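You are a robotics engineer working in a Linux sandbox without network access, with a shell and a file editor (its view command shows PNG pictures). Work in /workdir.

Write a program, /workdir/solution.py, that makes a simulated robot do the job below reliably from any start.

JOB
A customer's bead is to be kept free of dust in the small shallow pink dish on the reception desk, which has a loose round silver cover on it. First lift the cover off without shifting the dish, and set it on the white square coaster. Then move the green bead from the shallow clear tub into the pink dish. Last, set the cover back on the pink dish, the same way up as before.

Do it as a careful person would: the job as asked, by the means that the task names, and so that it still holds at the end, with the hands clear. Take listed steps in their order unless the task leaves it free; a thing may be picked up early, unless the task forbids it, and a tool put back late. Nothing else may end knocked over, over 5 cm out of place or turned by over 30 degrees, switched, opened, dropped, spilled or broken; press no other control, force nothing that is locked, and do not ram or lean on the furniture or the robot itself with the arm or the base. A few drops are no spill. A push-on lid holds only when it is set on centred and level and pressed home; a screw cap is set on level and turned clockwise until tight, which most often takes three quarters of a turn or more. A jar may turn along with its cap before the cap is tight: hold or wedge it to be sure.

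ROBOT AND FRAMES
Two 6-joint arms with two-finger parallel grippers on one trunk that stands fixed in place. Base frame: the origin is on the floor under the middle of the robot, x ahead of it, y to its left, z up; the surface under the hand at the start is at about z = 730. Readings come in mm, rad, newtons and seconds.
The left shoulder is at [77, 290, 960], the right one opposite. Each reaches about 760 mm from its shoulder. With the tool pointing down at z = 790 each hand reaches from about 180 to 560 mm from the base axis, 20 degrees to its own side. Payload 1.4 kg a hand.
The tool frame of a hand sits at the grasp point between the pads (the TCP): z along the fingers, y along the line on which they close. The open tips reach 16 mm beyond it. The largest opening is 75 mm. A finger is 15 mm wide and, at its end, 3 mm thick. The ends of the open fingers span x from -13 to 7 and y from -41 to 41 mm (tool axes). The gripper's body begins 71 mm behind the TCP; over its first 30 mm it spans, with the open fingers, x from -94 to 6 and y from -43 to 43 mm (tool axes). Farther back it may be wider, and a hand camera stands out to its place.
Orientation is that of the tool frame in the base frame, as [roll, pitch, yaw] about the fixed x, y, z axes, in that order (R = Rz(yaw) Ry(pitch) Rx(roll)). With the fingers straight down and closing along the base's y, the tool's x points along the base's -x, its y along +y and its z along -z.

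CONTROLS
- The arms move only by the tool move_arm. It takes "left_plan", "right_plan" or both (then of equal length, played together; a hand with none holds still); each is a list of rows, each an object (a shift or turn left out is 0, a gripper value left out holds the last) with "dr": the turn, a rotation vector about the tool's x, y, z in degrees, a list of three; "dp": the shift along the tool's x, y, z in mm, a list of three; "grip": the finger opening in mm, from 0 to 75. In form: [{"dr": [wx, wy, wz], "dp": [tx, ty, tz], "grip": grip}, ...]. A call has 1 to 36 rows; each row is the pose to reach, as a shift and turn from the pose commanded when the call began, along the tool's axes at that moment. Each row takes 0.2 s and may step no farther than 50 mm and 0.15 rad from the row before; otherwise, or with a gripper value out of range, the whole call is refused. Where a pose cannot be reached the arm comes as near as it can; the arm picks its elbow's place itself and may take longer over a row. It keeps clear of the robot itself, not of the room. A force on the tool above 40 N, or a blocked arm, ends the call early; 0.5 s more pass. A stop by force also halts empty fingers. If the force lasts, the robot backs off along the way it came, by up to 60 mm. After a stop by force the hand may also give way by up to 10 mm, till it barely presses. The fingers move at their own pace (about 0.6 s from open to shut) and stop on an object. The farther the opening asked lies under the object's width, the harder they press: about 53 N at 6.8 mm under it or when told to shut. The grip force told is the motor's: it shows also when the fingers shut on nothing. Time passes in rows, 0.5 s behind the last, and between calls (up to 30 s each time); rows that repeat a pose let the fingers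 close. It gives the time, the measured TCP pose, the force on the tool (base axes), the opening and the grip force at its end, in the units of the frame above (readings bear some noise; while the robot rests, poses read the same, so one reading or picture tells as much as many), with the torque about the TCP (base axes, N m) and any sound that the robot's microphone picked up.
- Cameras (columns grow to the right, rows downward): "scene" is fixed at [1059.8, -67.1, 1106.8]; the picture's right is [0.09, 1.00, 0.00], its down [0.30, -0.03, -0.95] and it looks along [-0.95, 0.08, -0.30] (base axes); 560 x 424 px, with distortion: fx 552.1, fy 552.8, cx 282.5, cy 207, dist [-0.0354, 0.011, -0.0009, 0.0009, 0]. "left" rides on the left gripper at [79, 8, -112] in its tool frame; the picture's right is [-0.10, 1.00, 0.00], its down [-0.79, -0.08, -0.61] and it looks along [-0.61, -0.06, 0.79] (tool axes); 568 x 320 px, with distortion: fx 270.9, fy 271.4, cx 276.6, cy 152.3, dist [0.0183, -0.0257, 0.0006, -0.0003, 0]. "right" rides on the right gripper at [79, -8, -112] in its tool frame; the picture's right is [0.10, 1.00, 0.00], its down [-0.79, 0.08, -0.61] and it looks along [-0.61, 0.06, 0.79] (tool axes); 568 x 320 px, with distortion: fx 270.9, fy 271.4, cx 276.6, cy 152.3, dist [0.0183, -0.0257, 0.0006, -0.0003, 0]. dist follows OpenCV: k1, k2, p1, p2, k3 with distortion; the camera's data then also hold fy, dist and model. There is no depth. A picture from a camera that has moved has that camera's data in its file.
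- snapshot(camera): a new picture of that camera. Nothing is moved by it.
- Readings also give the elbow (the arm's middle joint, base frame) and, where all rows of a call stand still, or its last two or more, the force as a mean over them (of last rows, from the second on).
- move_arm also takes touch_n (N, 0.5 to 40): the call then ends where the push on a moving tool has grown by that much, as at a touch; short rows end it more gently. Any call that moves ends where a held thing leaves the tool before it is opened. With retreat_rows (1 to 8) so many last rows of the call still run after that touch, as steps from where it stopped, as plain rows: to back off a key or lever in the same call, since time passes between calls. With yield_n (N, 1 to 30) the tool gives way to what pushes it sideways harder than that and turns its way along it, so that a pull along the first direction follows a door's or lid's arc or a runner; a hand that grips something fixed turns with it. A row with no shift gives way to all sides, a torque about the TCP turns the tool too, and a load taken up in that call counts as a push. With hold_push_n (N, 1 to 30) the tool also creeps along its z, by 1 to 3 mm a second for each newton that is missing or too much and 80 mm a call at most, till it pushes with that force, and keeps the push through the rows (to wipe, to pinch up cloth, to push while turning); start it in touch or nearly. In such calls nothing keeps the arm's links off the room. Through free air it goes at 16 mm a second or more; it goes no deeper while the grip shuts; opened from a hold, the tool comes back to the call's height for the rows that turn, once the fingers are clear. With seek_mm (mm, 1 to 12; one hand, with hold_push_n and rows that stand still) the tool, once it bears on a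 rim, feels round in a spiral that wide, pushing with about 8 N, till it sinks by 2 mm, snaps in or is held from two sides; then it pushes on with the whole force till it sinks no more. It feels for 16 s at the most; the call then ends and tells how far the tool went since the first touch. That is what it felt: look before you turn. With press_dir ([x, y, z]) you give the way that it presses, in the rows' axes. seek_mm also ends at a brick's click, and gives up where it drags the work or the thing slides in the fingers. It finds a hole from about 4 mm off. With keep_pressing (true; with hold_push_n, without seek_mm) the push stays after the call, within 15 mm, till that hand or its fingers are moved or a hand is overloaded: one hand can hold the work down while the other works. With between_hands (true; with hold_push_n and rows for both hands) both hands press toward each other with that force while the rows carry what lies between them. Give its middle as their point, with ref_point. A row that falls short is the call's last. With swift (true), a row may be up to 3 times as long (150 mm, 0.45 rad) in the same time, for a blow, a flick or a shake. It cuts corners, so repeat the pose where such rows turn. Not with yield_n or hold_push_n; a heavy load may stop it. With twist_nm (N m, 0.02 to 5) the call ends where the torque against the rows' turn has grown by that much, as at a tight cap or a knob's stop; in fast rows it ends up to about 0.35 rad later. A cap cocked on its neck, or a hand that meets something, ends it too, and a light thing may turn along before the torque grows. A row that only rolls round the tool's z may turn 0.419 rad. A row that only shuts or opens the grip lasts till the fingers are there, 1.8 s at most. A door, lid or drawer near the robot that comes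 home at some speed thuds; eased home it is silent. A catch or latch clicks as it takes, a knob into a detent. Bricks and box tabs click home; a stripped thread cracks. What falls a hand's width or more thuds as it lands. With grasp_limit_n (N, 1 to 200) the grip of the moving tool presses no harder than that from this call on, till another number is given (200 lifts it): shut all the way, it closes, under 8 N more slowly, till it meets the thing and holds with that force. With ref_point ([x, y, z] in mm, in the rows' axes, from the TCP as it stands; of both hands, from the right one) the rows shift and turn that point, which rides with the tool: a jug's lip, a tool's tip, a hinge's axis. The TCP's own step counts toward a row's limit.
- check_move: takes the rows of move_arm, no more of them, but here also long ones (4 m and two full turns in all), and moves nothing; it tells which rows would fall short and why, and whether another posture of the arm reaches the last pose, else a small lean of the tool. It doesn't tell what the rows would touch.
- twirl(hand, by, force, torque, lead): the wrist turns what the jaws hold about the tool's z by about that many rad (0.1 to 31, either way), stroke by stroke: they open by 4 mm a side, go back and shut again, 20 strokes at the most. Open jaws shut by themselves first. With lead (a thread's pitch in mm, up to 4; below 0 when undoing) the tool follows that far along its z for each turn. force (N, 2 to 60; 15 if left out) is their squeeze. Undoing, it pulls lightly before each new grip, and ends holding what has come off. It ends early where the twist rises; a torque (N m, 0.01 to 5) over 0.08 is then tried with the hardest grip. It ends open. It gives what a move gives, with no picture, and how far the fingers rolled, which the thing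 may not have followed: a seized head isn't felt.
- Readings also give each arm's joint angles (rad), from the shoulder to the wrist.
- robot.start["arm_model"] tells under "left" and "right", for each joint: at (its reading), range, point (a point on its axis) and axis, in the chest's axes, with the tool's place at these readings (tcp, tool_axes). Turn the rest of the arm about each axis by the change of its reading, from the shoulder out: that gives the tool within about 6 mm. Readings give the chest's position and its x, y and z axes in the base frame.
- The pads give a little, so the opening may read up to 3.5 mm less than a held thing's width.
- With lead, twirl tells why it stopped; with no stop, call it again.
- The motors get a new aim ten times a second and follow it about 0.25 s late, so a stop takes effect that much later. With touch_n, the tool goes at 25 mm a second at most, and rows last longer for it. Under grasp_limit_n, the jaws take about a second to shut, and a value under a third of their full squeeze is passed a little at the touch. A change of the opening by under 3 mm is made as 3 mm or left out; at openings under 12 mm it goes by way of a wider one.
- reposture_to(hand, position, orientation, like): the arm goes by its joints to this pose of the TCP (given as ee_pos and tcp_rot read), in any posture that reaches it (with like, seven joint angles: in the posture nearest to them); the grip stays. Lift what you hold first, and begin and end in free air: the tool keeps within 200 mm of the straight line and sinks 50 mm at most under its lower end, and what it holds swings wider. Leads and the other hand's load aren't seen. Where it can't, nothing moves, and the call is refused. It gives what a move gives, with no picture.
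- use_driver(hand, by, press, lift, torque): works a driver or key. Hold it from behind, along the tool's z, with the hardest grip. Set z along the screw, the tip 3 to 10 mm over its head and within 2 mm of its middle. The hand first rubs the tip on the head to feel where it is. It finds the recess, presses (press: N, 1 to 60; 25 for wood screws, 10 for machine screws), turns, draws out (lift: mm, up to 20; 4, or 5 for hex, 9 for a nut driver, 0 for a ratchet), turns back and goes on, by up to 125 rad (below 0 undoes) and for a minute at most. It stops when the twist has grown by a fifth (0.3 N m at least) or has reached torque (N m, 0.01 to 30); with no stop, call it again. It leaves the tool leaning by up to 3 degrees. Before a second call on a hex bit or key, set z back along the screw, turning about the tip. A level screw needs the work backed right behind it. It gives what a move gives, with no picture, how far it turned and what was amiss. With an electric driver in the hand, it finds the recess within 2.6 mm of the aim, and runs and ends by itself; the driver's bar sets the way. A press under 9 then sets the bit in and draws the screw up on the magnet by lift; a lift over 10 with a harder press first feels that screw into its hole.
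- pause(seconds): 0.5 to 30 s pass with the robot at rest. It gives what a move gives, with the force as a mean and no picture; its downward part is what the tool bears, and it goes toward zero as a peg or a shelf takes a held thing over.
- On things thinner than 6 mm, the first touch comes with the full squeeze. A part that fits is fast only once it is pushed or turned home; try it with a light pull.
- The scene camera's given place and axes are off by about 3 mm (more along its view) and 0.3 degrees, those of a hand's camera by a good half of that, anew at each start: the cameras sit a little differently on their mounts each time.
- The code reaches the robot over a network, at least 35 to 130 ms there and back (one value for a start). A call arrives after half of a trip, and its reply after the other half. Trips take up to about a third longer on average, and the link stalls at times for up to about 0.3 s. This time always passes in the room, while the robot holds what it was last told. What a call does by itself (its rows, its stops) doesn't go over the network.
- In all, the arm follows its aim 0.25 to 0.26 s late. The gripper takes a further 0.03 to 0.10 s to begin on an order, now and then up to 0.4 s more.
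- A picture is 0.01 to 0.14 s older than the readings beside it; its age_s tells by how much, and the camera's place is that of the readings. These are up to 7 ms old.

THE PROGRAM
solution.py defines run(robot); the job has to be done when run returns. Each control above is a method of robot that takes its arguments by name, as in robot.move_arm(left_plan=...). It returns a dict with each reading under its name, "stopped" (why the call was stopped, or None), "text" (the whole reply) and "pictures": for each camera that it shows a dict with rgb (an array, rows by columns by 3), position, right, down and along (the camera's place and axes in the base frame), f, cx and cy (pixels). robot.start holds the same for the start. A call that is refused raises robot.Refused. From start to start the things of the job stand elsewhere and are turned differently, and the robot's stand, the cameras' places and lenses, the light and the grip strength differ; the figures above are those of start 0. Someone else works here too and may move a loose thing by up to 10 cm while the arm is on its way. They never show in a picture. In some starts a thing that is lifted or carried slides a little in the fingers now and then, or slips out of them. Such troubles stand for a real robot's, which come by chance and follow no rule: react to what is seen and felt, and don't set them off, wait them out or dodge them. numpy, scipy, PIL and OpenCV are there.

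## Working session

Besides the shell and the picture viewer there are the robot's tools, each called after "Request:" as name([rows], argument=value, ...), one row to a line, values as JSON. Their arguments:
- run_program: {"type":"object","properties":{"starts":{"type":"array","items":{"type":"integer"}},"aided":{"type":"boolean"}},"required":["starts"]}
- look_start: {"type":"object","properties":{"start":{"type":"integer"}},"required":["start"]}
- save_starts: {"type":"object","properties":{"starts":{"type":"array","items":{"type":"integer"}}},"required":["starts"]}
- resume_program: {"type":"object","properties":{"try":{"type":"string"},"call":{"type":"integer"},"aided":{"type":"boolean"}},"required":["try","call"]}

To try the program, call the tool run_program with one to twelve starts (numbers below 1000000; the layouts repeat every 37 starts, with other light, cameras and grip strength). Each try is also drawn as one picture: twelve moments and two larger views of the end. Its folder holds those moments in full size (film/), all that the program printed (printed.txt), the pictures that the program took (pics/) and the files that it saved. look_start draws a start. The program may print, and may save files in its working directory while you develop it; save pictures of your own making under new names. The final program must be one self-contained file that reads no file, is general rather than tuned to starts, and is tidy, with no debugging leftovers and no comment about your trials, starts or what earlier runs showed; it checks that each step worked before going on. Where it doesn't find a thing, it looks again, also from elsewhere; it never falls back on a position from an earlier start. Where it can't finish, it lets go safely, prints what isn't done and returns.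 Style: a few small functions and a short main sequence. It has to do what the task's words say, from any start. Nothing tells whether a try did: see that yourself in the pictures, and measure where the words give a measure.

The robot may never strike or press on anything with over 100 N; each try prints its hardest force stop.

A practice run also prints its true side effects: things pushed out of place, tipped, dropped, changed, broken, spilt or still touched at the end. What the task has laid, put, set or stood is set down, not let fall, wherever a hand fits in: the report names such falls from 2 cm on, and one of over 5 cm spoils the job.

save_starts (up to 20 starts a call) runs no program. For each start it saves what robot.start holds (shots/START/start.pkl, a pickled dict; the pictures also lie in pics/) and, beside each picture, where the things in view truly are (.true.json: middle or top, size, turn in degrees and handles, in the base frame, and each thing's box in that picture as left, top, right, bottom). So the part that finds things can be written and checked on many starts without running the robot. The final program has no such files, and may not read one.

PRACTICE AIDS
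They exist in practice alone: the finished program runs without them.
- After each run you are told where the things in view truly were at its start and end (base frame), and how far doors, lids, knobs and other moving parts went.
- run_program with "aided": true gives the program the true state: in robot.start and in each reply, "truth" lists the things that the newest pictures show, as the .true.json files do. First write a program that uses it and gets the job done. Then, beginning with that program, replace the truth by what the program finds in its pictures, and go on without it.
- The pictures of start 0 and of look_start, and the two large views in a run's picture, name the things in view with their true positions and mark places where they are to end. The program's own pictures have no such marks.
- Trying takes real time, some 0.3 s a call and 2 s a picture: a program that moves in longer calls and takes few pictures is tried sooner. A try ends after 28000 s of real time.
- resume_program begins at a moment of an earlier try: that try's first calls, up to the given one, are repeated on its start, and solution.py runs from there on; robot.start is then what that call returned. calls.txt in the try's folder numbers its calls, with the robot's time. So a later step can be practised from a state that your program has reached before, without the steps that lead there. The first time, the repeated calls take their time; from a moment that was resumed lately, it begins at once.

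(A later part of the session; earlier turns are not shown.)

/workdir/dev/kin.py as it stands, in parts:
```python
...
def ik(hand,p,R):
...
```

```bash
cd /workdir; ls runs runs/003_start0; ls runs/003_start0/pics | head -12; cut -c1-170 runs/003_start0/printed.txt | grep -v '^right_\|^left_\|^chest' | sed 's/ None \[\]//' | head -95
```

```text
runs:
003_start0

runs/003_start0:
calls.txt
film
film.png
log.pkl
pics
printed.txt
solution.py
000_left.json
000_left.png
000_right.json
000_right.png
000_scene.json
000_scene.png
006_left.json
006_left.png
010_left.json
010_left.png
013_left.json
013_left.png
<class 'list'>
right t 1.6 cmd [ 330. -240.  900.] err [2.8 0.3 0.3] rot [-0.2  0.3 -0.2] F [1.9, 1.4, -0.4] op 75.0 0.0
   -> off [2.8 0.3 0.3]
left t 3.8 cmd [447.4  -7.9 908.3] err [-0.7  3.8  2.4] rot [0.3 0.1 0.9] F [-9.5, 7.9, -2.6] op 49.9 0.0
left t 4.6 cmd [448.  -11.7 906. ] err [-0.3  3.4  4.1] rot [0.2 0.  0.7] F [-5.9, 4.9, -0.7] op 49.9 0.0
left t 5.3 cmd [447.7 -11.3 904.2] err [1.2 2.  5.5] rot [ 0.  -0.2  0.7] F [-2.6, 2.1, 0.3] op 49.9 0.0
   -> off [ 1.5 -1.4  1.4]
snap d900 [('plug', [450.0, -10.0, 766.0], 0), ('letter bead', [490.0, -180.0, 742.0], 0), ('resin mould', [450.0, -10.0, 741.0], 0)]
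left t 6.6 cmd [446.1  -9.9 842.9] err [ 2.8 -0.3  6.3] rot [-0.3 -0.5  0.6] F [-5.7, 3.8, 0.5] op 49.9 0.2
left t 7.4 cmd [444.6  -7.6 842. ] err [ 3.9 -1.6  6.2] rot [-0.6 -0.7  0.6] F [0.8, -1.6, 2.1] op 49.9 0.1
left t 8.2 cmd [443.5  -6.3 842.2] err [ 1.6 -0.6  2.2] rot [-0.1 -0.2  0.5] F [2.1, -0.3, 0.6] op 49.9 0.1
   -> off [-2.3  1.  -3.9]
snap d840 [('plug', [450.0, -10.0, 766.0], 0), ('letter bead', [490.0, -180.0, 742.0], 0), ('resin mould', [450.0, -10.0, 741.0], 0)]
left t 9.3 cmd [445.7  -7.3 806.1] err [ 1.8 -1.   7.6] rot [-0.3 -0.3  0.3] F [-1.4, 1.1, 2.7] op 49.9 0.0
left t 10.1 cmd [445.6  -6.9 800.8] err [ 1.9 -1.3  7.9] rot [-0.5 -0.5  0.2] F [-1.9, 1.3, 2.3] op 49.9 0.0
   -> off [ 0.1 -0.3  0.4]
snap d800 [('plug', [450.0, -10.0, 766.0], 0), ('letter bead', [490.0, -180.0, 742.0], 0), ('resin mould', [450.0, -10.0, 741.0], 0)]
snap d800s [('plug', [450.0, -10.0, 766.0], 0), ('letter bead', [490.0, -180.0, 742.0], 0), ('resin mould', [450.0, -10.0, 741.0], 0)]
left t 11.4 cmd [445.4  -6.6 777.4] err [ 2.1 -1.6  7.2] rot [-0.5 -0.7  0.1] F [-1.5, 0.5, 1.1] op 49.9 0.1
   -> off [ 0.1 -0.3 -0.7]
snap d777 [('plug', [450.0, -10.0, 766.0], 0), ('letter bead', [490.0, -180.0, 742.0], 0), ('resin mould', [450.0, -10.0, 741.0], 0)]
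snap d777s [('plug', [450.0, -10.0, 766.0], 0), ('letter bead', [490.0, -180.0, 742.0], 0), ('resin mould', [450.0, -10.0, 741.0], 0)]
taken
left t 14.9 cmd [445.4  -6.6 777.4] err [ 2.2 -1.4  6.3] rot [-0.5 -0.7  0.1] F [1.0, 0.0, 1.1] op 19.8 21.3
t: 14.9
left joints allow a turn about the tool's z of: [2.094, -2.094]
snap grip [('plug', [449.0, -11.0, 766.0], 0), ('letter bead', [490.0, -180.0, 742.0], 0), ('resin mould', [450.0, -11.0, 741.0], 0)]
snap grips [('plug', [449.0, -11.0, 766.0], 0), ('letter bead', [490.0, -180.0, 742.0], 0), ('resin mould', [450.0, -11.0, 741.0], 0)]
snap gripr [('plug', [449.0, -11.0, 766.0], 0), ('letter bead', [490.0, -180.0, 742.0], 0), ('resin mould', [450.0, -11.0, 741.0], 0)]
left t 16.2 cmd [445.2  -6.5 792. ] err [-2.2  2.5 -7.6] rot [0.5 0.5 0. ] F [-0.5, 0.6, -2.4] op 19.8 20.7
left t 17.2 cmd [449.6 -10.4 806. ] err [ -3.8   3.9 -10.1] rot [ 1.1  1.1 -0. ] F [3.6, -2.1, -1.0] op 19.8 21.2
left t 18.0 cmd [451.1 -11.8 808.4] err [-4.   4.  -9.9] rot [ 1.   0.9 -0. ] F [-1.2, 0.9, -2.5] op 19.8 20.9
   -> off [-0.3  0.1  0.2]
snap lift790 [('plug', [449.0, -11.0, 780.0], 1), ('letter bead', [490.0, -180.0, 742.0], 0), ('resin mould', [449.0, -10.0, 741.0], 0)]
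left t 19.4 cmd [451.4 -11.9 838.3] err [ -3.9   3.9 -12. ] rot [ 1.2  1.3 -0.1] F [-3.9, 4.3, -2.5] op 19.8 21.2
left t 20.2 cmd [451.3 -11.8 840.3] err [-2.2  2.4 -9.8] rot [ 1.   1.1 -0.2] F [6.7, -5.4, -2.0] op 19.8 20.9
left t 21.0 cmd [449.5 -10.3 838.2] err [-1.7  1.1 -6.9] rot [ 0.8  0.8 -0.2] F [7.9, -5.0, -0.8] op 19.8 21.0
   -> off [ 0.4 -1.3  3. ]
snap lift820 [('plug', [450.0, -13.0, 813.0], 2), ('letter bead', [490.0, -180.0, 742.0], 0), ('resin mould', [449.0, -10.0, 741.0], 0)]
left t 23.1 cmd [389.5 181.  835.2] err [-1.9 -1.2 -4.2] rot [0.3 0.7 0.5] F [5.0, -2.4, -0.9] op 19.8 21.6
left t 23.9 cmd [389.8 183.3 832.6] err [-1.4 -0.7 -1.7] rot [0.4 0.3 0.4] F [2.4, -2.2, 0.0] op 19.8 20.8
left t 24.7 cmd [389.2 182.9 830. ] err [-2.1  0.1 -0.7] rot [0.4 0.3 0.4] F [0.6, -1.5, -0.2] op 19.8 20.6
   -> off [-0.7  0.9  1. ]
snap c820 [('plug', [390.0, 180.0, 813.0], 2), ('letter bead', [490.0, -180.0, 742.0], 0), ('resin mould', [449.0, -10.0, 741.0], 0)]
left t 26.4 cmd [389.9 182.  781. ] err [0.5 0.4 2.5] rot [ 0.1 -0.5  0.1] F [2.4, -1.9, 0.6] op 19.8 20.8
left t 27.1 cmd [387.3 181.8 777.9] err [-0.4  0.9  0.7] rot [ 0.2 -0.1 -0.2] F [-2.4, 1.1, 0.0] op 19.8 21.0
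left t 27.9 cmd [388.3 181.2 779.6] err [-2.4  1.  -1.3] rot [ 0.2  0.  -0.2] F [-2.4, 1.4, 0.6] op 19.8 20.7
   -> off [-1.9  0.1 -2. ]
snap c772 [('plug', [389.0, 181.0, 762.0], 1), ('letter bead', [490.0, -180.0, 742.0], 0), ('resin mould', [449.0, -10.0, 741.0], 0)]
left t 28.8 cmd [388.3 181.2 777.1] err [-2.4  1.   0.8] rot [ 0.2  0.1 -0.3] F [-4.3, 3.0, 2.1] op 19.8 21.2
left t 29.6 cmd [388.3 181.2 774.6] err [-3.   1.   1.1] rot [ 0.3  0.3 -0.2] F [-1.2, 0.9, 0.8] op 19.8 21.2
left t 30.4 cmd [388.3 181.2 772.1] err [-2.   1.   1.5] rot [ 0.3  0.3 -0.2] F [-2.0, 1.4, 1.8] op 19.8 20.5
left t 31.2 cmd [388.3 181.2 769.6] err [-0.9  1.   1.7] rot [ 0.1  0.1 -0.2] F [-0.4, 0.8, 1.8] op 19.8 20.7
left t 32.0 cmd [388.3 181.2 767.1] err [-0.6  0.3  2.7] rot [ 0.2  0.  -0.2] F [-1.7, 0.9, 2.6] op 19.8 20.6
left t 32.8 cmd [388.3 181.2 764.6] err [ 0.6 -0.   2.8] rot [ 0.1 -0.2 -0.2] F [-0.2, 1.1, 1.8] op 19.8 20.9
left t 33.5 cmd [388.3 181.2 762.1] err [ 1.  -0.   3.1] rot [ 0.1 -0.2 -0.2] F [-0.1, -0.2, 1.5] op 19.8 20.9
left t 34.3 cmd [388.3 181.2 759.6] err [ 1.1 -0.4  4.3] rot [ 0.1 -0.2 -0.2] F [0.1, 0.5, 1.4] op 19.8 20.8
left t 35.1 cmd [388.3 181.2 757.1] err [ 1.8 -0.5  6.1] rot [ 0.  -0.3 -0.2] F [-0.3, -0.3, 4.7] op 19.8 21.3
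snap cdown [('plug', [393.0, 179.0, 748.0], 0), ('letter bead', [490.0, -180.0, 742.0], 0), ('resin mould', [449.0, -10.0, 741.0], 0)]
left t 37.2 cmd [388.3 181.2 757.1] err [ 2.1 -0.2  6.4] rot [-0.  -0.4 -0.2] F [0.4, -0.2, 0.7] op 49.9 0.1
snap copen [('plug', [393.0, 179.0, 747.0], 0), ('letter bead', [490.0, -180.0, 742.0], 0), ('resin mould', [449.0, -10.0, 741.0], 0)]
left t 38.6 cmd [385.7 182.4 792. ] err [-3.5  1.5 -4.4] rot [ 0.2  0.8 -0.2] F [0.5, -0.2, -2.0] op 49.9 0.1
left t 39.6 cmd [391.3 180.6 802.7] err [-2.7  1.  -3.7] rot [0.1 0.8 0. ] F [1.9, -0.2, -1.8] op 49.9 0.0
left t 40.5 cmd [390.6 181.1 802.1] err [-1.5 -0.  -2.6] rot [ 0.1  0.6 -0. ] F [-0.3, 1.2, -0.7] op 49.9 0.1
   -> off [ 1.3 -1.   1.2]
snap c790 [('plug', [393.0, 179.0, 747.0], 0), ('letter bead', [490.0, -180.0, 742.0], 0), ('resin mould', [449.0, -10.0, 741.0], 0)]
left t 41.8 cmd [389.3 182.2 890.9] err [-1.9  1.3 -5.7] rot [-0.   0.6  0.3] F [-2.7, 0.8, -3.3] op 49.9 0.0
left t 42.5 cmd [389.7 180.8 894.1] err [-1.2  1.5 -4.4] rot [-0.   0.8  0.4] F [-0.6, 1.4, -1.2] op 49.9 0.0
left t 43.3 cmd [389.  180.7 892.7] err [-0.6  1.3 -3. ] rot [-0.   0.8  0.4] F [1.9, 0.3, -0.1] op 49.9 0.1
   -> off [ 0.6 -0.1  1.4]
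snap c880 [('plug', [393.0, 179.0, 747.0], 0), ('letter bead', [490.0, -180.0, 742.0], 0), ('resin mould', [449.0, -10.0, 741.0], 0)]
left t 44.8 cmd [300.6 218.7 903. ] err [ 3.6 -2.7  3.5] rot [-0.3 -0.4 -0.4] F [0.9, -2.3, -0.4] op 49.9 0.0
   -> off [ 4.2 -4.   6.5]
right t 46.6 cmd [ 483.8 -180.3  878. ] err [-1.4 -1.5  3.2] rot [ 0.5 -0.5  0.3] F [-6.2, -3.2, -1.0] op 42.0 0.1
right t 47.4 cmd [ 488.1 -178.5  875.2] err [-0.5 -1.1  3. ] rot [ 0.3 -0.3  0.4] F [-4.8, -0.9, -0.8] op 42.0 0.1
right t 48.2 cmd [ 487.1 -178.9  875.3] err [ 0.5 -0.6  3. ] rot [ 0.3 -0.3  0.4] F [-3.0, -1.4, -1.2] op 42.0 0.0
   -> off [ 1.   0.5 -0. ]
snap b870 [('plug', [393.0, 179.0, 747.0], 0), ('letter bead', [490.0, -180.0, 742.0], 0), ('resin mould', [449.0, -10.0, 741.0], 0)]
right t 49.4 cmd [ 486.1 -179.4  805.4] err [ 2.1 -0.6  6.5] rot [ 0.2 -0.6  0.3] F [-1.2, -0.4, 1.6] op 42.0 0.1
right t 50.2 cmd [ 484.5 -179.4  801.8] err [ 2.7 -1.4  5.7] rot [ 0.2 -0.7  0.1] F [-5.9, -1.3, 2.1] op 42.0 0.1
right t 51.0 cmd [ 484.  -178.6  802.7] err [ 2.1 -0.6  4.2] rot [ 0.3 -0.6  0.2] F [-0.9, -0.6, 0.7] op 42.0 0.1
   -> off [-0.5  0.8 -1.4]
snap b800 [('plug', [393.0, 179.0, 747.0], 0), ('letter bead', [490.0, -180.0, 742.0], 0), ('resin mould', [449.0, -10.0, 741.0], 0)]
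right t 52.3 cmd [ 484.5 -179.4  774.1] err [2.4 0.2 5.7] rot [ 0.3 -0.7  0.1] F [-0.1, 0.7, 2.0] op 42.0 0.1
right t 53.0 cmd [ 484.2 -180.2  772.7] err [2.9 1.  6. ] rot [ 0.2 -0.8  0. ] F [1.0, 0.2, 1.6] op 42.0 0.1
   -> off [0.5 0.8 0.4]
snap b770 [('plug', [393.0, 179.0, 747.0], 0), ('letter bead', [490.0, -180.0, 742.0], 0), ('resin mould', [449.0, -10.0, 741.0], 0)]
right t 54.5 cmd [ 483.8 -181.   748.3] err [3.3 1.6 6.9] rot [ 0.2 -0.9 -0.1] F [-0.6, 0.5, 1.3] op 42.0 0.1
right t 55.3 cmd [ 483.3 -181.6  747.4] err [2.1 1.4 5.4] rot [ 0.  -0.5 -0.2] F [-1.2, 0.3, 1.6] op 42.0 0.1
right t 56.1 cmd [ 484.5 -181.4  749. ] err [-0.   0.7  3.6] rot [ 0.  -0.3 -0.2] F [-3.6, -1.4, 1.4] op 42.0 0.0
   -> off [-2.1 -0.7 -1.7]
snap b746 [('plug', [393.0, 179.0, 747.0], 0), ('letter bead', [490.0, -180.0, 742.0], 0), ('resin mould', [449.0, -10.0, 741.0], 0)]
snap b746s [('plug', [393.0, 179.0, 747.0], 0), ('letter bead', [490.0, -180.0, 742.0], 0), ('resin mould', [449.0, -10.0, 741.0], 0)]
right t 59.5 cmd [ 484.5 -181.4  749. ] err [0.7 0.5 3.7] rot [ 0.2 -0.4  0. ] F [-1.7, -1.1, 0.2] op 15.2 25.9
snap bgrip [('plug', [393.0, 179.0, 747.0], 0), ('letter bead', [490.0, -180.0, 742.0], 1), ('resin mould', [449.0, -10.0, 741.0], 0)]
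```

```bash
cd /workdir; cat > dev/mont.py <<'EOF'
import cv2, numpy as np
def montage(ims,labels=None,cols=3,path='/workdir/dev/z.png',size=None):
    out=[]
    size=size or ims[0].shape[1::-1]
    for i,im in enumerate(ims):
        im=cv2.resize(np.ascontiguousarray(im[:,:,::-1]),size,interpolation=cv2.INTER_CUBIC if size[0]>im.shape[1] else cv2.INTER_AREA)
        if labels: cv2.putText(im,str(labels[i]),(4,16),0,0.55,(0,0,255),1,cv2.LINE_AA)
        out.append(im)
    while len(out)%cols: out.append(np.zeros_like(out[0]))
    cv2.imwrite(path,np.vstack([np.hstack(out[i:i+cols]) for i in range(0,len(out),cols)]))
EOF
cd dev; python3 -c "
import pickle,glob
from mont import *
st,L=pickle.load(open(glob.glob('../runs/003_start0/**/log.pkl',recursive=True)[0],'rb'))
S={l[2]:list(l[4]['pictures'].values())[0]['rgb'] for l in L if l[0]=='snap'}
k=['d840','d800','d777','grip','lift790','c820','copen','c790','b800','b746','bgrip','bd820','bd775','bdopen','bdup']
montage([S[i] for i in k],k)
"
```

```text
(no output)
```

View /workdir/dev/z.png

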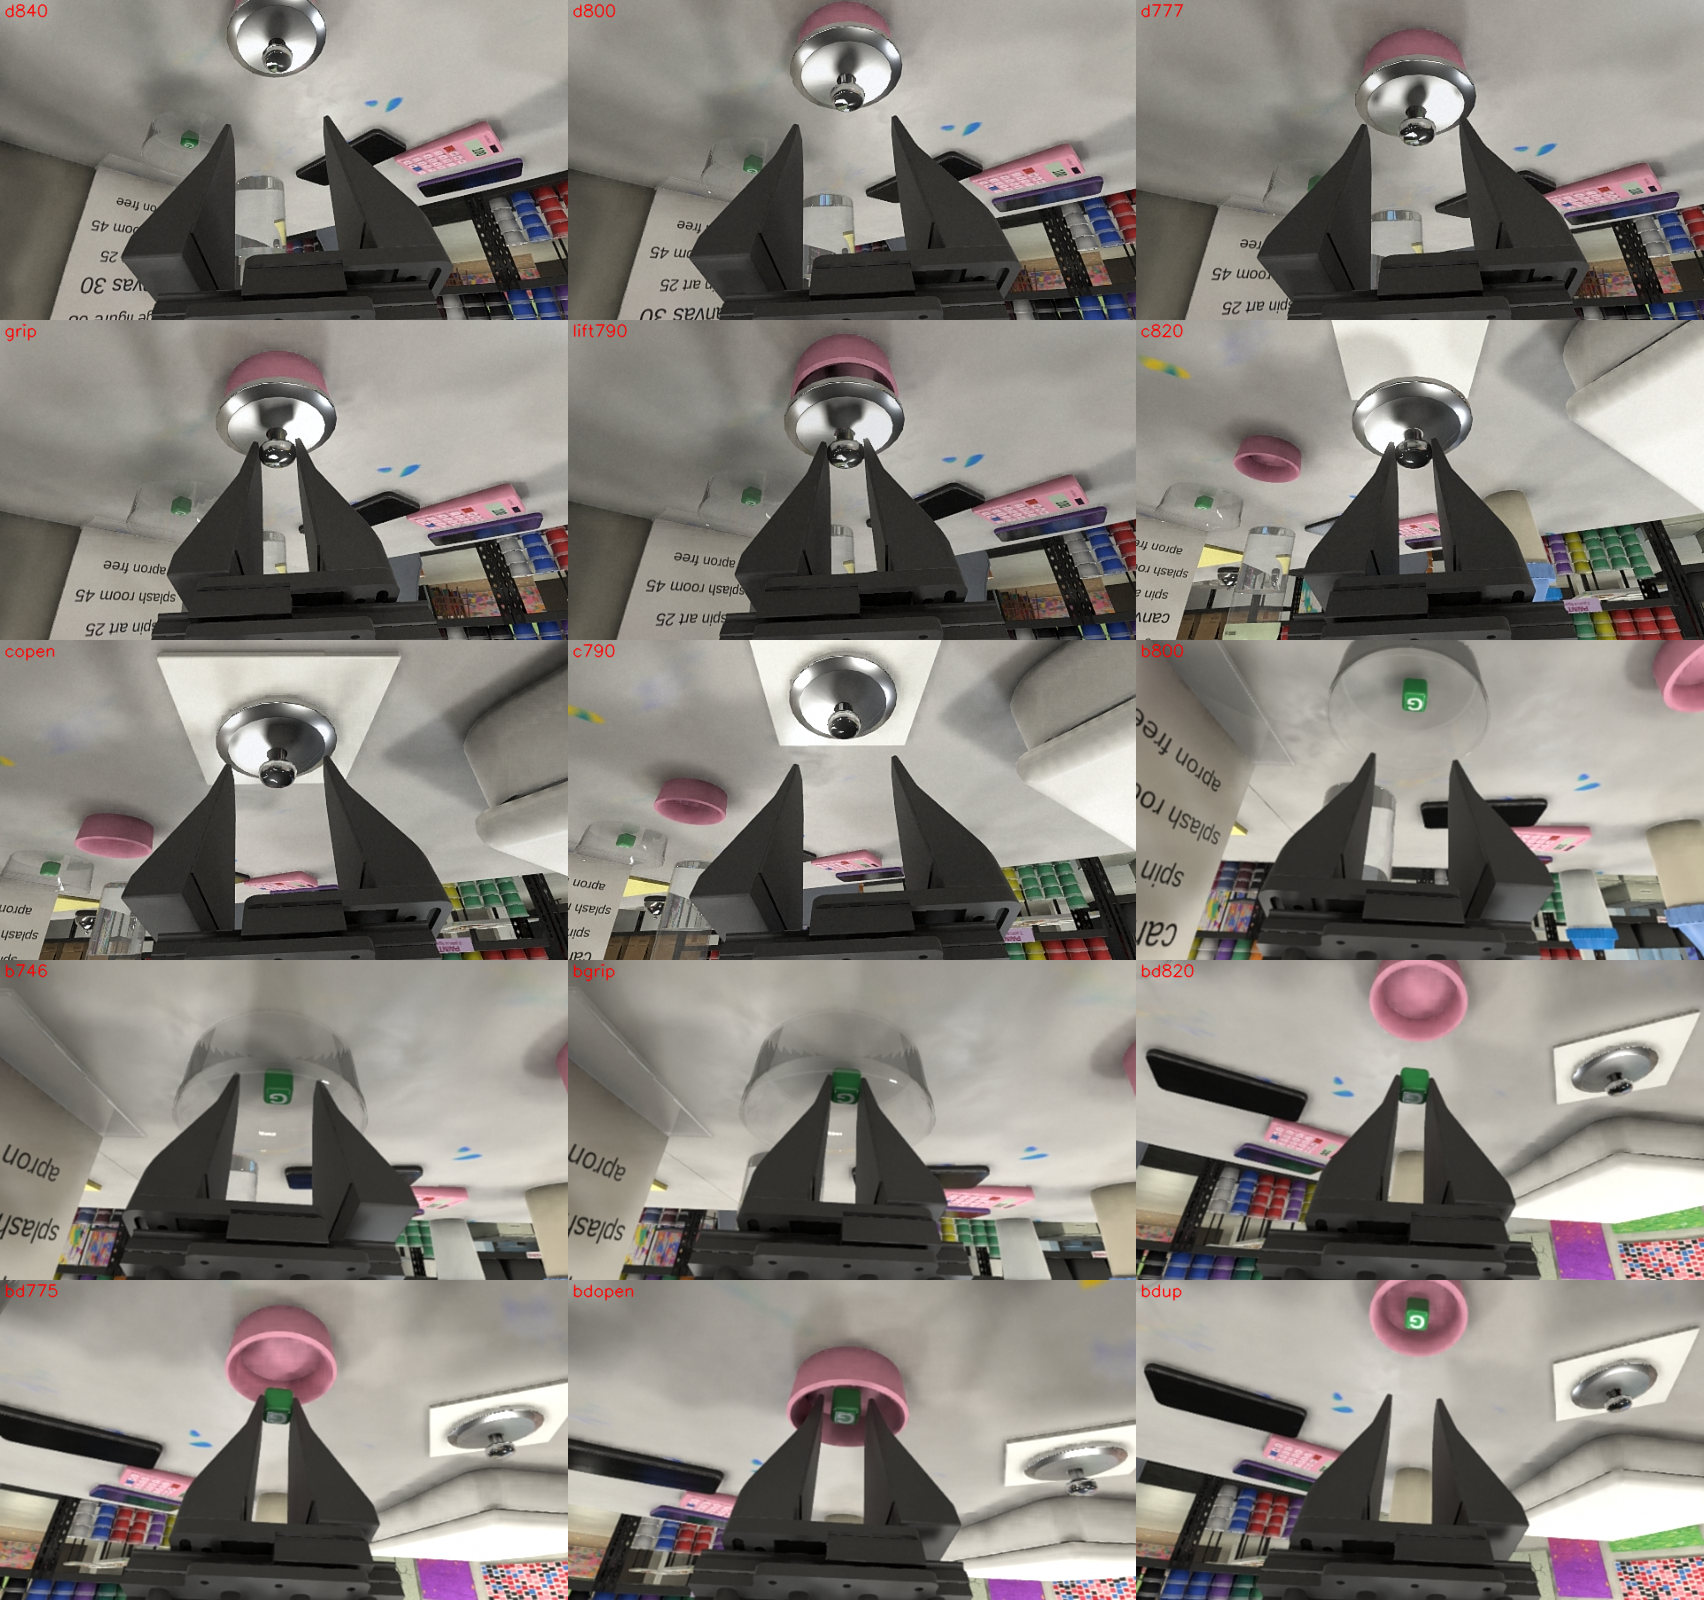

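```bash
cd /workdir/dev; python3 -c "
import pickle,glob
from mont import *
from kin import *
np.set_printoptions(precision=0,suppress=True,linewidth=200)
st,L=pickle.load(open('../runs/003_start0/log.pkl','rb'))
S={l[2]:list(l[4]['pictures'].values())[0]['rgb'] for l in L if l[0]=='snap'}
montage([S['d777'][20:155,190:370],S['c790'][0:135,185:365],S['grips'][270:360,225:345],S['b746s'][300:390,85:205],S['bd775'][15:150,190:370],S['b746'][95:163,235:325]],None,size=(560,420))
prev={h:np.array(st[h+'_joint angles'])[[0,1,3,4,5,6]] for h in('left','right')}
for l in L[:48]:
    if l[0]=='move':
        h=l[1]; q=np.array(l[4][h+'_joint angles'])[[0,1,3,4,5,6]]
        qc,_=ik(h,l[2],l[3])
        print(h[0],'moved',' '.join('%5d'%x for x in 1000*(q-prev[h])),' cmd-read',' '.join('%4d'%x for x in 1000*(qc-q))); prev[h]=q
print([l[4]['text'] for l in L if l[0]=='move'][10])
print([k for k in [l[4] for l in L if l[0]=='snap'][0]])
"
```

```text
r moved  -332  -399   621  -598    26  -503  cmd-read    0  -15   16   -7   -4   -2
l moved   137   453  -383  -451    14  -517  cmd-read    3    8   -5   -6   -7  -10
l moved     4     8   -10    -3    -9   -12  cmd-read    2    9    0  -12   -5   -7
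l moved     0     2     0    -7     0     0  cmd-read    2    5   10  -14   -5   -7
l moved     2    42   171  -214     2     2  cmd-read    1    6   10   -6   -5   -7
l moved    -2    -2     2     0    -2     0  cmd-read    1    7   11    0   -2   -7
l moved     0     0    16    -2     0     0  cmd-read    0    0    7   -3   -2   -7
l moved     0    42    54  -108     2    -2  cmd-read    0   11   11  -13   -2   -4
l moved     0     9    10   -14     0     0  cmd-read    0   13    3   -7   -1   -3
l moved     0    41    24   -67     0     0  cmd-read    0   13    0    0    0   -1
l moved     0     1     2    -2     2     0  cmd-read    0   12   -1    1   -2   -1
l moved     0    -1    -8    37     0     0  cmd-read    0  -11   -9    8   -3    0
l moved     0   -14   -19    25     0     0  cmd-read    0  -19   -4   -6   -4    2
l moved     0     0   -11     8     0     0  cmd-read    0  -15  -10    0   -3    2
l moved     0   -45   -35    73    -4     0  cmd-read    0  -20   -6   -3   -1    3
l moved     0    -7    -2    -2     2     0  cmd-read    0  -22    4   -9   -1    4
l moved     0   -10    16   -11     0     0  cmd-read    0  -19    9  -12   -1    4
l moved  -319  -503   793  -289     7    19  cmd-read   -7  -13    1   -2   -7  -13
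l moved    -7     0     2    -2    -2   -19  cmd-read   -7   -4    0   -1  -11  -11
l moved     1     0     5    -7     0     0  cmd-read   -6    0    0   -5  -10   -9
l moved    -6   128    56  -190   -10    -5  cmd-read    0    9   -2    0   -4   -2
l moved     3    14     0     5     0     0  cmd-read    0    4   -4    1    0    5
l moved     2     0     0     2     0     2  cmd-read    0    2  -10    7    0    4
l moved     0     2     0     0     0     0  cmd-read    0    7   -8   -2    0    4
l moved     0     7     0    -2     0     0  cmd-read    0    8   -5   -9    0    4
l moved     0     9     0    -9     0     0  cmd-read    0    6   -3  -10    0    4
l moved     0     9     0   -11     0     0  cmd-read    0    5   -1   -7    0    4
l moved     0     5     0    -5     0     0  cmd-read    0    8    0  -12    0    4
l moved     0     9     0   -13     0     0  cmd-read    0    6    2   -8    0    4
l moved     0     8     0    -7     0     0  cmd-read    0    6    4  -10    0    4
l moved     0     4     0    -5     0     0  cmd-read    0   10    5  -15    0    4
l moved     0     0     0    -8     0     0  cmd-read    0   17    6  -15    0    4
l moved     0     0     0     0     0     0  cmd-read    0   17    6  -15    0    4
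t: 14.9
left_ee_pos: [447.6, -8.0, 783.7]
left_tcp_rot: [3.14, 0.386, 2.468]
left_wrist_force: [1.0, 0.0, 1.1]
left_mean force: [-0.7, 0.57, 1.5]
left_torque: [0.07, 0.06, 0.04]
left_opening: 19.8
left_grasp_force: 21.3
left_joint angles: [0.672, 0.853, 0.0, 1.414, 0.49, 1.573, -0.002]
left_elbow: [231.1, 164.0, 1134.0]
right_ee_pos: [331.4, -240.3, 899.7]
right_tcp_rot: [-3.138, 0.376, -2.969]
right_wrist_force: [2.7, 0.9, 1.0]
right_mean force: [2.59, 1.36, 0.56]
right_torque: [-0.02, 0.07, -0.06]
right_opening: 75.0
right_grasp_force: 0.2
right_joint angles: [0.222, -0.103, 0.0, 2.251, 0.618, 1.592, 0.045]
right_elbow: [53.0, -302.0, 1223.1]
left joints allow a turn about the tool's z of: [2.094, -2.094]
chest position: [-0.1, -0.0, 960.1]
chest axes: [[1.0, 0.0, 0.0], [0.0, 1.0, 0.0], [0.0, 0.0, 1.0]]
['stopped', 'text', 'taken', 'truth', 'pictures']
```

View /workdir/dev/z.png

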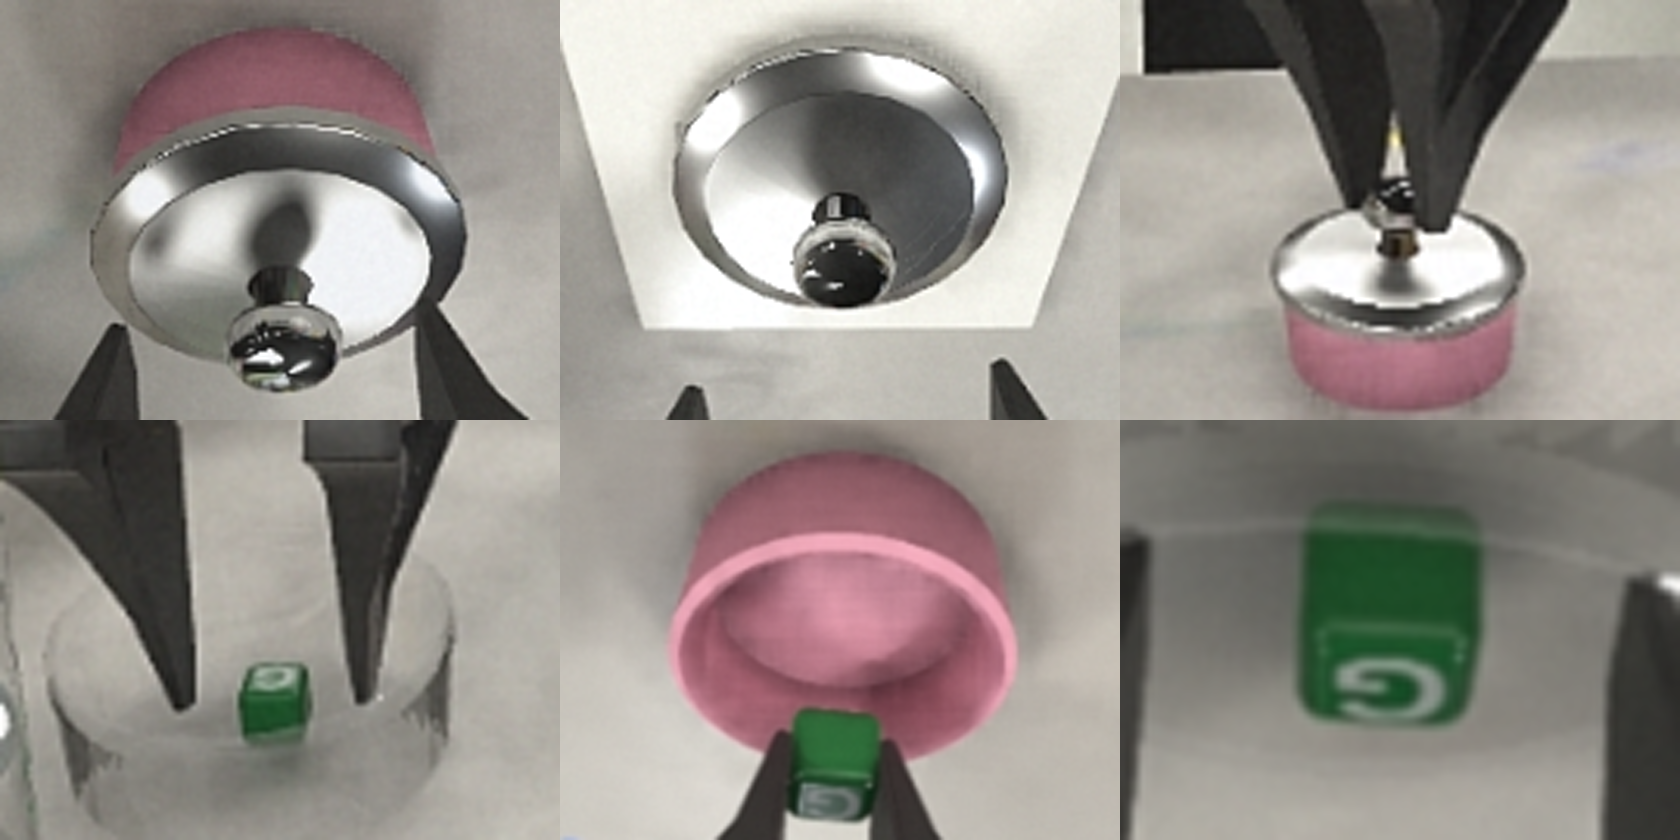

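```bash
cd /workdir/dev; cat > camerr.py <<'EOF'
import pickle,json,numpy as np,cv2
from scipy.spatial.transform import Rotation as Rot
from scipy.optimize import least_squares
np.set_printoptions(precision=1,suppress=True,linewidth=200)
def proj(p,X,R=None,t=None):
    R=np.array([p['right'],p['down'],p['along']]) if R is None else R
    t=p['position'] if t is None else t
    K=np.array([[p['f'],0,p['cx']],[0,p['fy'],p['cy']],[0,0,1]])
    return cv2.projectPoints((X-t)@R.T,np.zeros(3),np.zeros(3),K,np.array(p['dist']))[0][:,0]
def ring(r,z): a=np.linspace(0,2*np.pi,64); return np.c_[r*np.cos(a),r*np.sin(a),0*a+z]
def pts(t):
    c=np.array(t['centre']); s=np.array(t['size'])/2
    if t['name'] in('blank coaster','letter bead','mobile phone'):
        return c+Rot.from_euler('z',t['yaw'],degrees=True).apply(np.array([[i,j,k] for i in(-1,1) for j in(-1,1) for k in (-1,1)])*s)
    if t['name'] in('resin mould','lidded tub'): return c+np.r_[ring(s[0]-.5,s[2]),ring(s[0]-.5,-s[2])]
def solve(p,things,tcp):
    T=[t for t in things if 'box' in t and 'size' in t and pts(t) is not None and not t.get('tilt')]
    R0=np.array([p['right'],p['down'],p['along']])
    def f(x):
        D=Rot.from_rotvec(np.radians(x[:3])).as_matrix(); r=[]
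        for t in T:
            u=proj(p,pts(t),R0@D.T,tcp+D@(p['position']-tcp)+x[3:])
            b=np.array(t['box']); ok=(b>0)&(b<[567,319,567,319])
            r+=list((np.r_[u.min(0),u.max(0)]-b)[ok])
        return np.r_[r,x[3:]/5]
    r=least_squares(f,np.zeros(6),loss='soft_l1'); return r.x,np.sqrt(np.mean(r.fun**2)),len(T)
if __name__=='__main__':
  for s in range(16):
    d=pickle.load(open(f'../shots/{s}/start.pkl','rb'))
    print(s,*[(c[0],)+tuple(map(lambda v:np.round(v,1).tolist(),solve(d['pictures'][c],json.load(open(f'../shots/{s}/pics/000_{c}.true.json'))['things'],np.array(d[c+'_ee_pos'])))) for c in('left','right')])
  st,L=pickle.load(open('../runs/003_start0/log.pkl','rb'))
  for l in L:
    if l[0]=='snap' and l[1] in l[4]['pictures']:
        x,r,n=solve(l[4]['pictures'][l[1]],l[4]['truth'],np.array(l[3][l[1]+'_ee_pos'])); print(l[2],x,round(r,1),n)
  print(l[4]['truth'][0])
EOF
python3 camerr.py
```

```text
0 ('l', [0.1, -2.4, 2.0, -7.6, -3.5, -5.4], 13.5, 5) ('r', [-0.1, -1.8, -2.7, -4.8, 5.2, 0.5], 4.7, 5)
1 ('l', [0.9, -1.1, 1.2, -3.6, -1.8, 1.1], 2.7, 4) ('r', [-2.1, 1.5, 1.5, -2.6, -0.1, 5.4], 6.4, 4)
2 ('l', [0.6, -0.1, 0.2, -5.7, -0.1, 0.0], 5.5, 3) ('r', [0.1, -1.2, -0.7, -2.6, 3.0, -7.0], 2.0, 4)
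3 ('l', [0.5, -0.9, 0.6, -0.5, -0.0, -1.9], 8.4, 3) ('r', [-1.4, -1.5, 0.8, -3.9, 0.5, -3.3], 7.4, 4)
4 ('l', [1.7, -0.9, 3.5, -6.7, -2.5, 0.7], 14.6, 5) ('r', [-4.2, 2.7, 0.6, 0.4, -0.5, 0.0], 4.2, 5)
5 ('l', [3.4, -1.7, 3.8, -3.6, -4.3, 0.7], 3.4, 4) ('r', [-0.7, 2.7, -4.5, -3.1, 1.6, 5.5], 4.6, 4)
6 ('l', [2.2, -2.2, 3.0, -2.2, -0.8, -2.9], 14.3, 5) ('r', [-0.4, 1.4, -3.1, -0.2, -0.7, 0.2], 4.4, 5)
7 ('l', [2.0, -1.7, -2.2, -2.9, -2.1, -2.6], 5.0, 4) ('r', [1.1, 1.1, -3.1, -3.0, -0.6, 1.5], 7.3, 4)
8 ('l', [0.6, -2.6, 0.8, -6.5, -4.1, 1.7], 3.2, 4) ('r', [-4.0, 0.8, 2.7, -5.8, 1.0, 1.4], 5.3, 4)
9 ('l', [2.6, 0.8, 1.7, -0.6, 0.6, 0.3], 1.5, 2) ('r', [0.1, -3.9, -1.8, -6.3, 1.6, -2.8], 4.1, 4)
10 ('l', [0.9, -3.0, 0.2, -5.5, -3.5, -3.5], 14.3, 5) ('r', [-1.8, 3.0, -0.0, -1.1, 1.1, 2.2], 3.6, 5)
11 ('l', [0.8, -0.9, -4.4, -2.9, -1.1, 2.2], 5.2, 4) ('r', [2.3, 0.2, 0.2, -2.0, 1.9, -2.2], 2.1, 4)
12 ('l', [-1.0, -0.4, 1.3, -2.1, -1.1, -1.7], 6.7, 3) ('r', [0.1, 0.8, -4.0, -8.7, -1.6, -0.2], 10.0, 4)
13 ('l', [-0.1, 1.5, 3.1, -1.7, -2.4, 0.6], 4.2, 4) ('r', [-1.5, -0.5, -2.6, -6.1, 0.9, -0.6], 8.2, 4)
14 ('l', [-0.1, -2.6, 3.8, -5.1, -2.0, 1.5], 10.1, 5) ('r', [0.2, 0.2, 0.1, -3.7, -0.3, 6.5], 3.1, 5)
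15 ('l', [-1.7, -3.3, -1.0, -4.2, -8.0, -1.7], 10.9, 5) ('r', [-1.1, 0.3, -1.9, -2.2, -1.3, 2.2], 3.9, 5)
d900 [0. 0. 0. 0. 0. 0.] 0.0 0
d840 [0. 0. 0. 0. 0. 0.] 0.0 0
d800 [0. 0. 0. 0. 0. 0.] 0.0 0
d777 [0. 0. 0. 0. 0. 0.] 0.0 0
grip [0. 0. 0. 0. 0. 0.] 0.0 0
lift790 [0. 0. 0. 0. 0. 0.] 0.0 0
lift820 [0. 0. 0. 0. 0. 0.] 0.0 0
c820 [0. 0. 0. 0. 0. 0.] 0.0 0
c772 [0. 0. 0. 0. 0. 0.] 0.0 0
cdown [0. 0. 0. 0. 0. 0.] 0.0 0
copen [0. 0. 0. 0. 0. 0.] 0.0 0
c790 [0. 0. 0. 0. 0. 0.] 0.0 0
c880 [0. 0. 0. 0. 0. 0.] 0.0 0
b870 [0. 0. 0. 0. 0. 0.] 0.0 0
b800 [0. 0. 0. 0. 0. 0.] 0.0 0
b770 [0. 0. 0. 0. 0. 0.] 0.0 0
b746 [0. 0. 0. 0. 0. 0.] 0.0 0
bgrip [0. 0. 0. 0. 0. 0.] 0.0 0
blift [0. 0. 0. 0. 0. 0.] 0.0 0
bd820 [0. 0. 0. 0. 0. 0.] 0.0 0
bd775 [0. 0. 0. 0. 0. 0.] 0.0 0
bddown [0. 0. 0. 0. 0. 0.] 0.0 0
bdopen [0. 0. 0. 0. 0. 0.] 0.0 0
bdup [0. 0. 0. 0. 0. 0.] 0.0 0
{'name': 'plug', 'centre': [393.0, 179.0, 747.0], 'size': [68.0, 68.0, 27.0], 'yaw': -71.0, 'tilt': 0, 'foot_top_z': [734.0, 761.0], 'handles': [[393.0, 179.0, 756.0]]}
```

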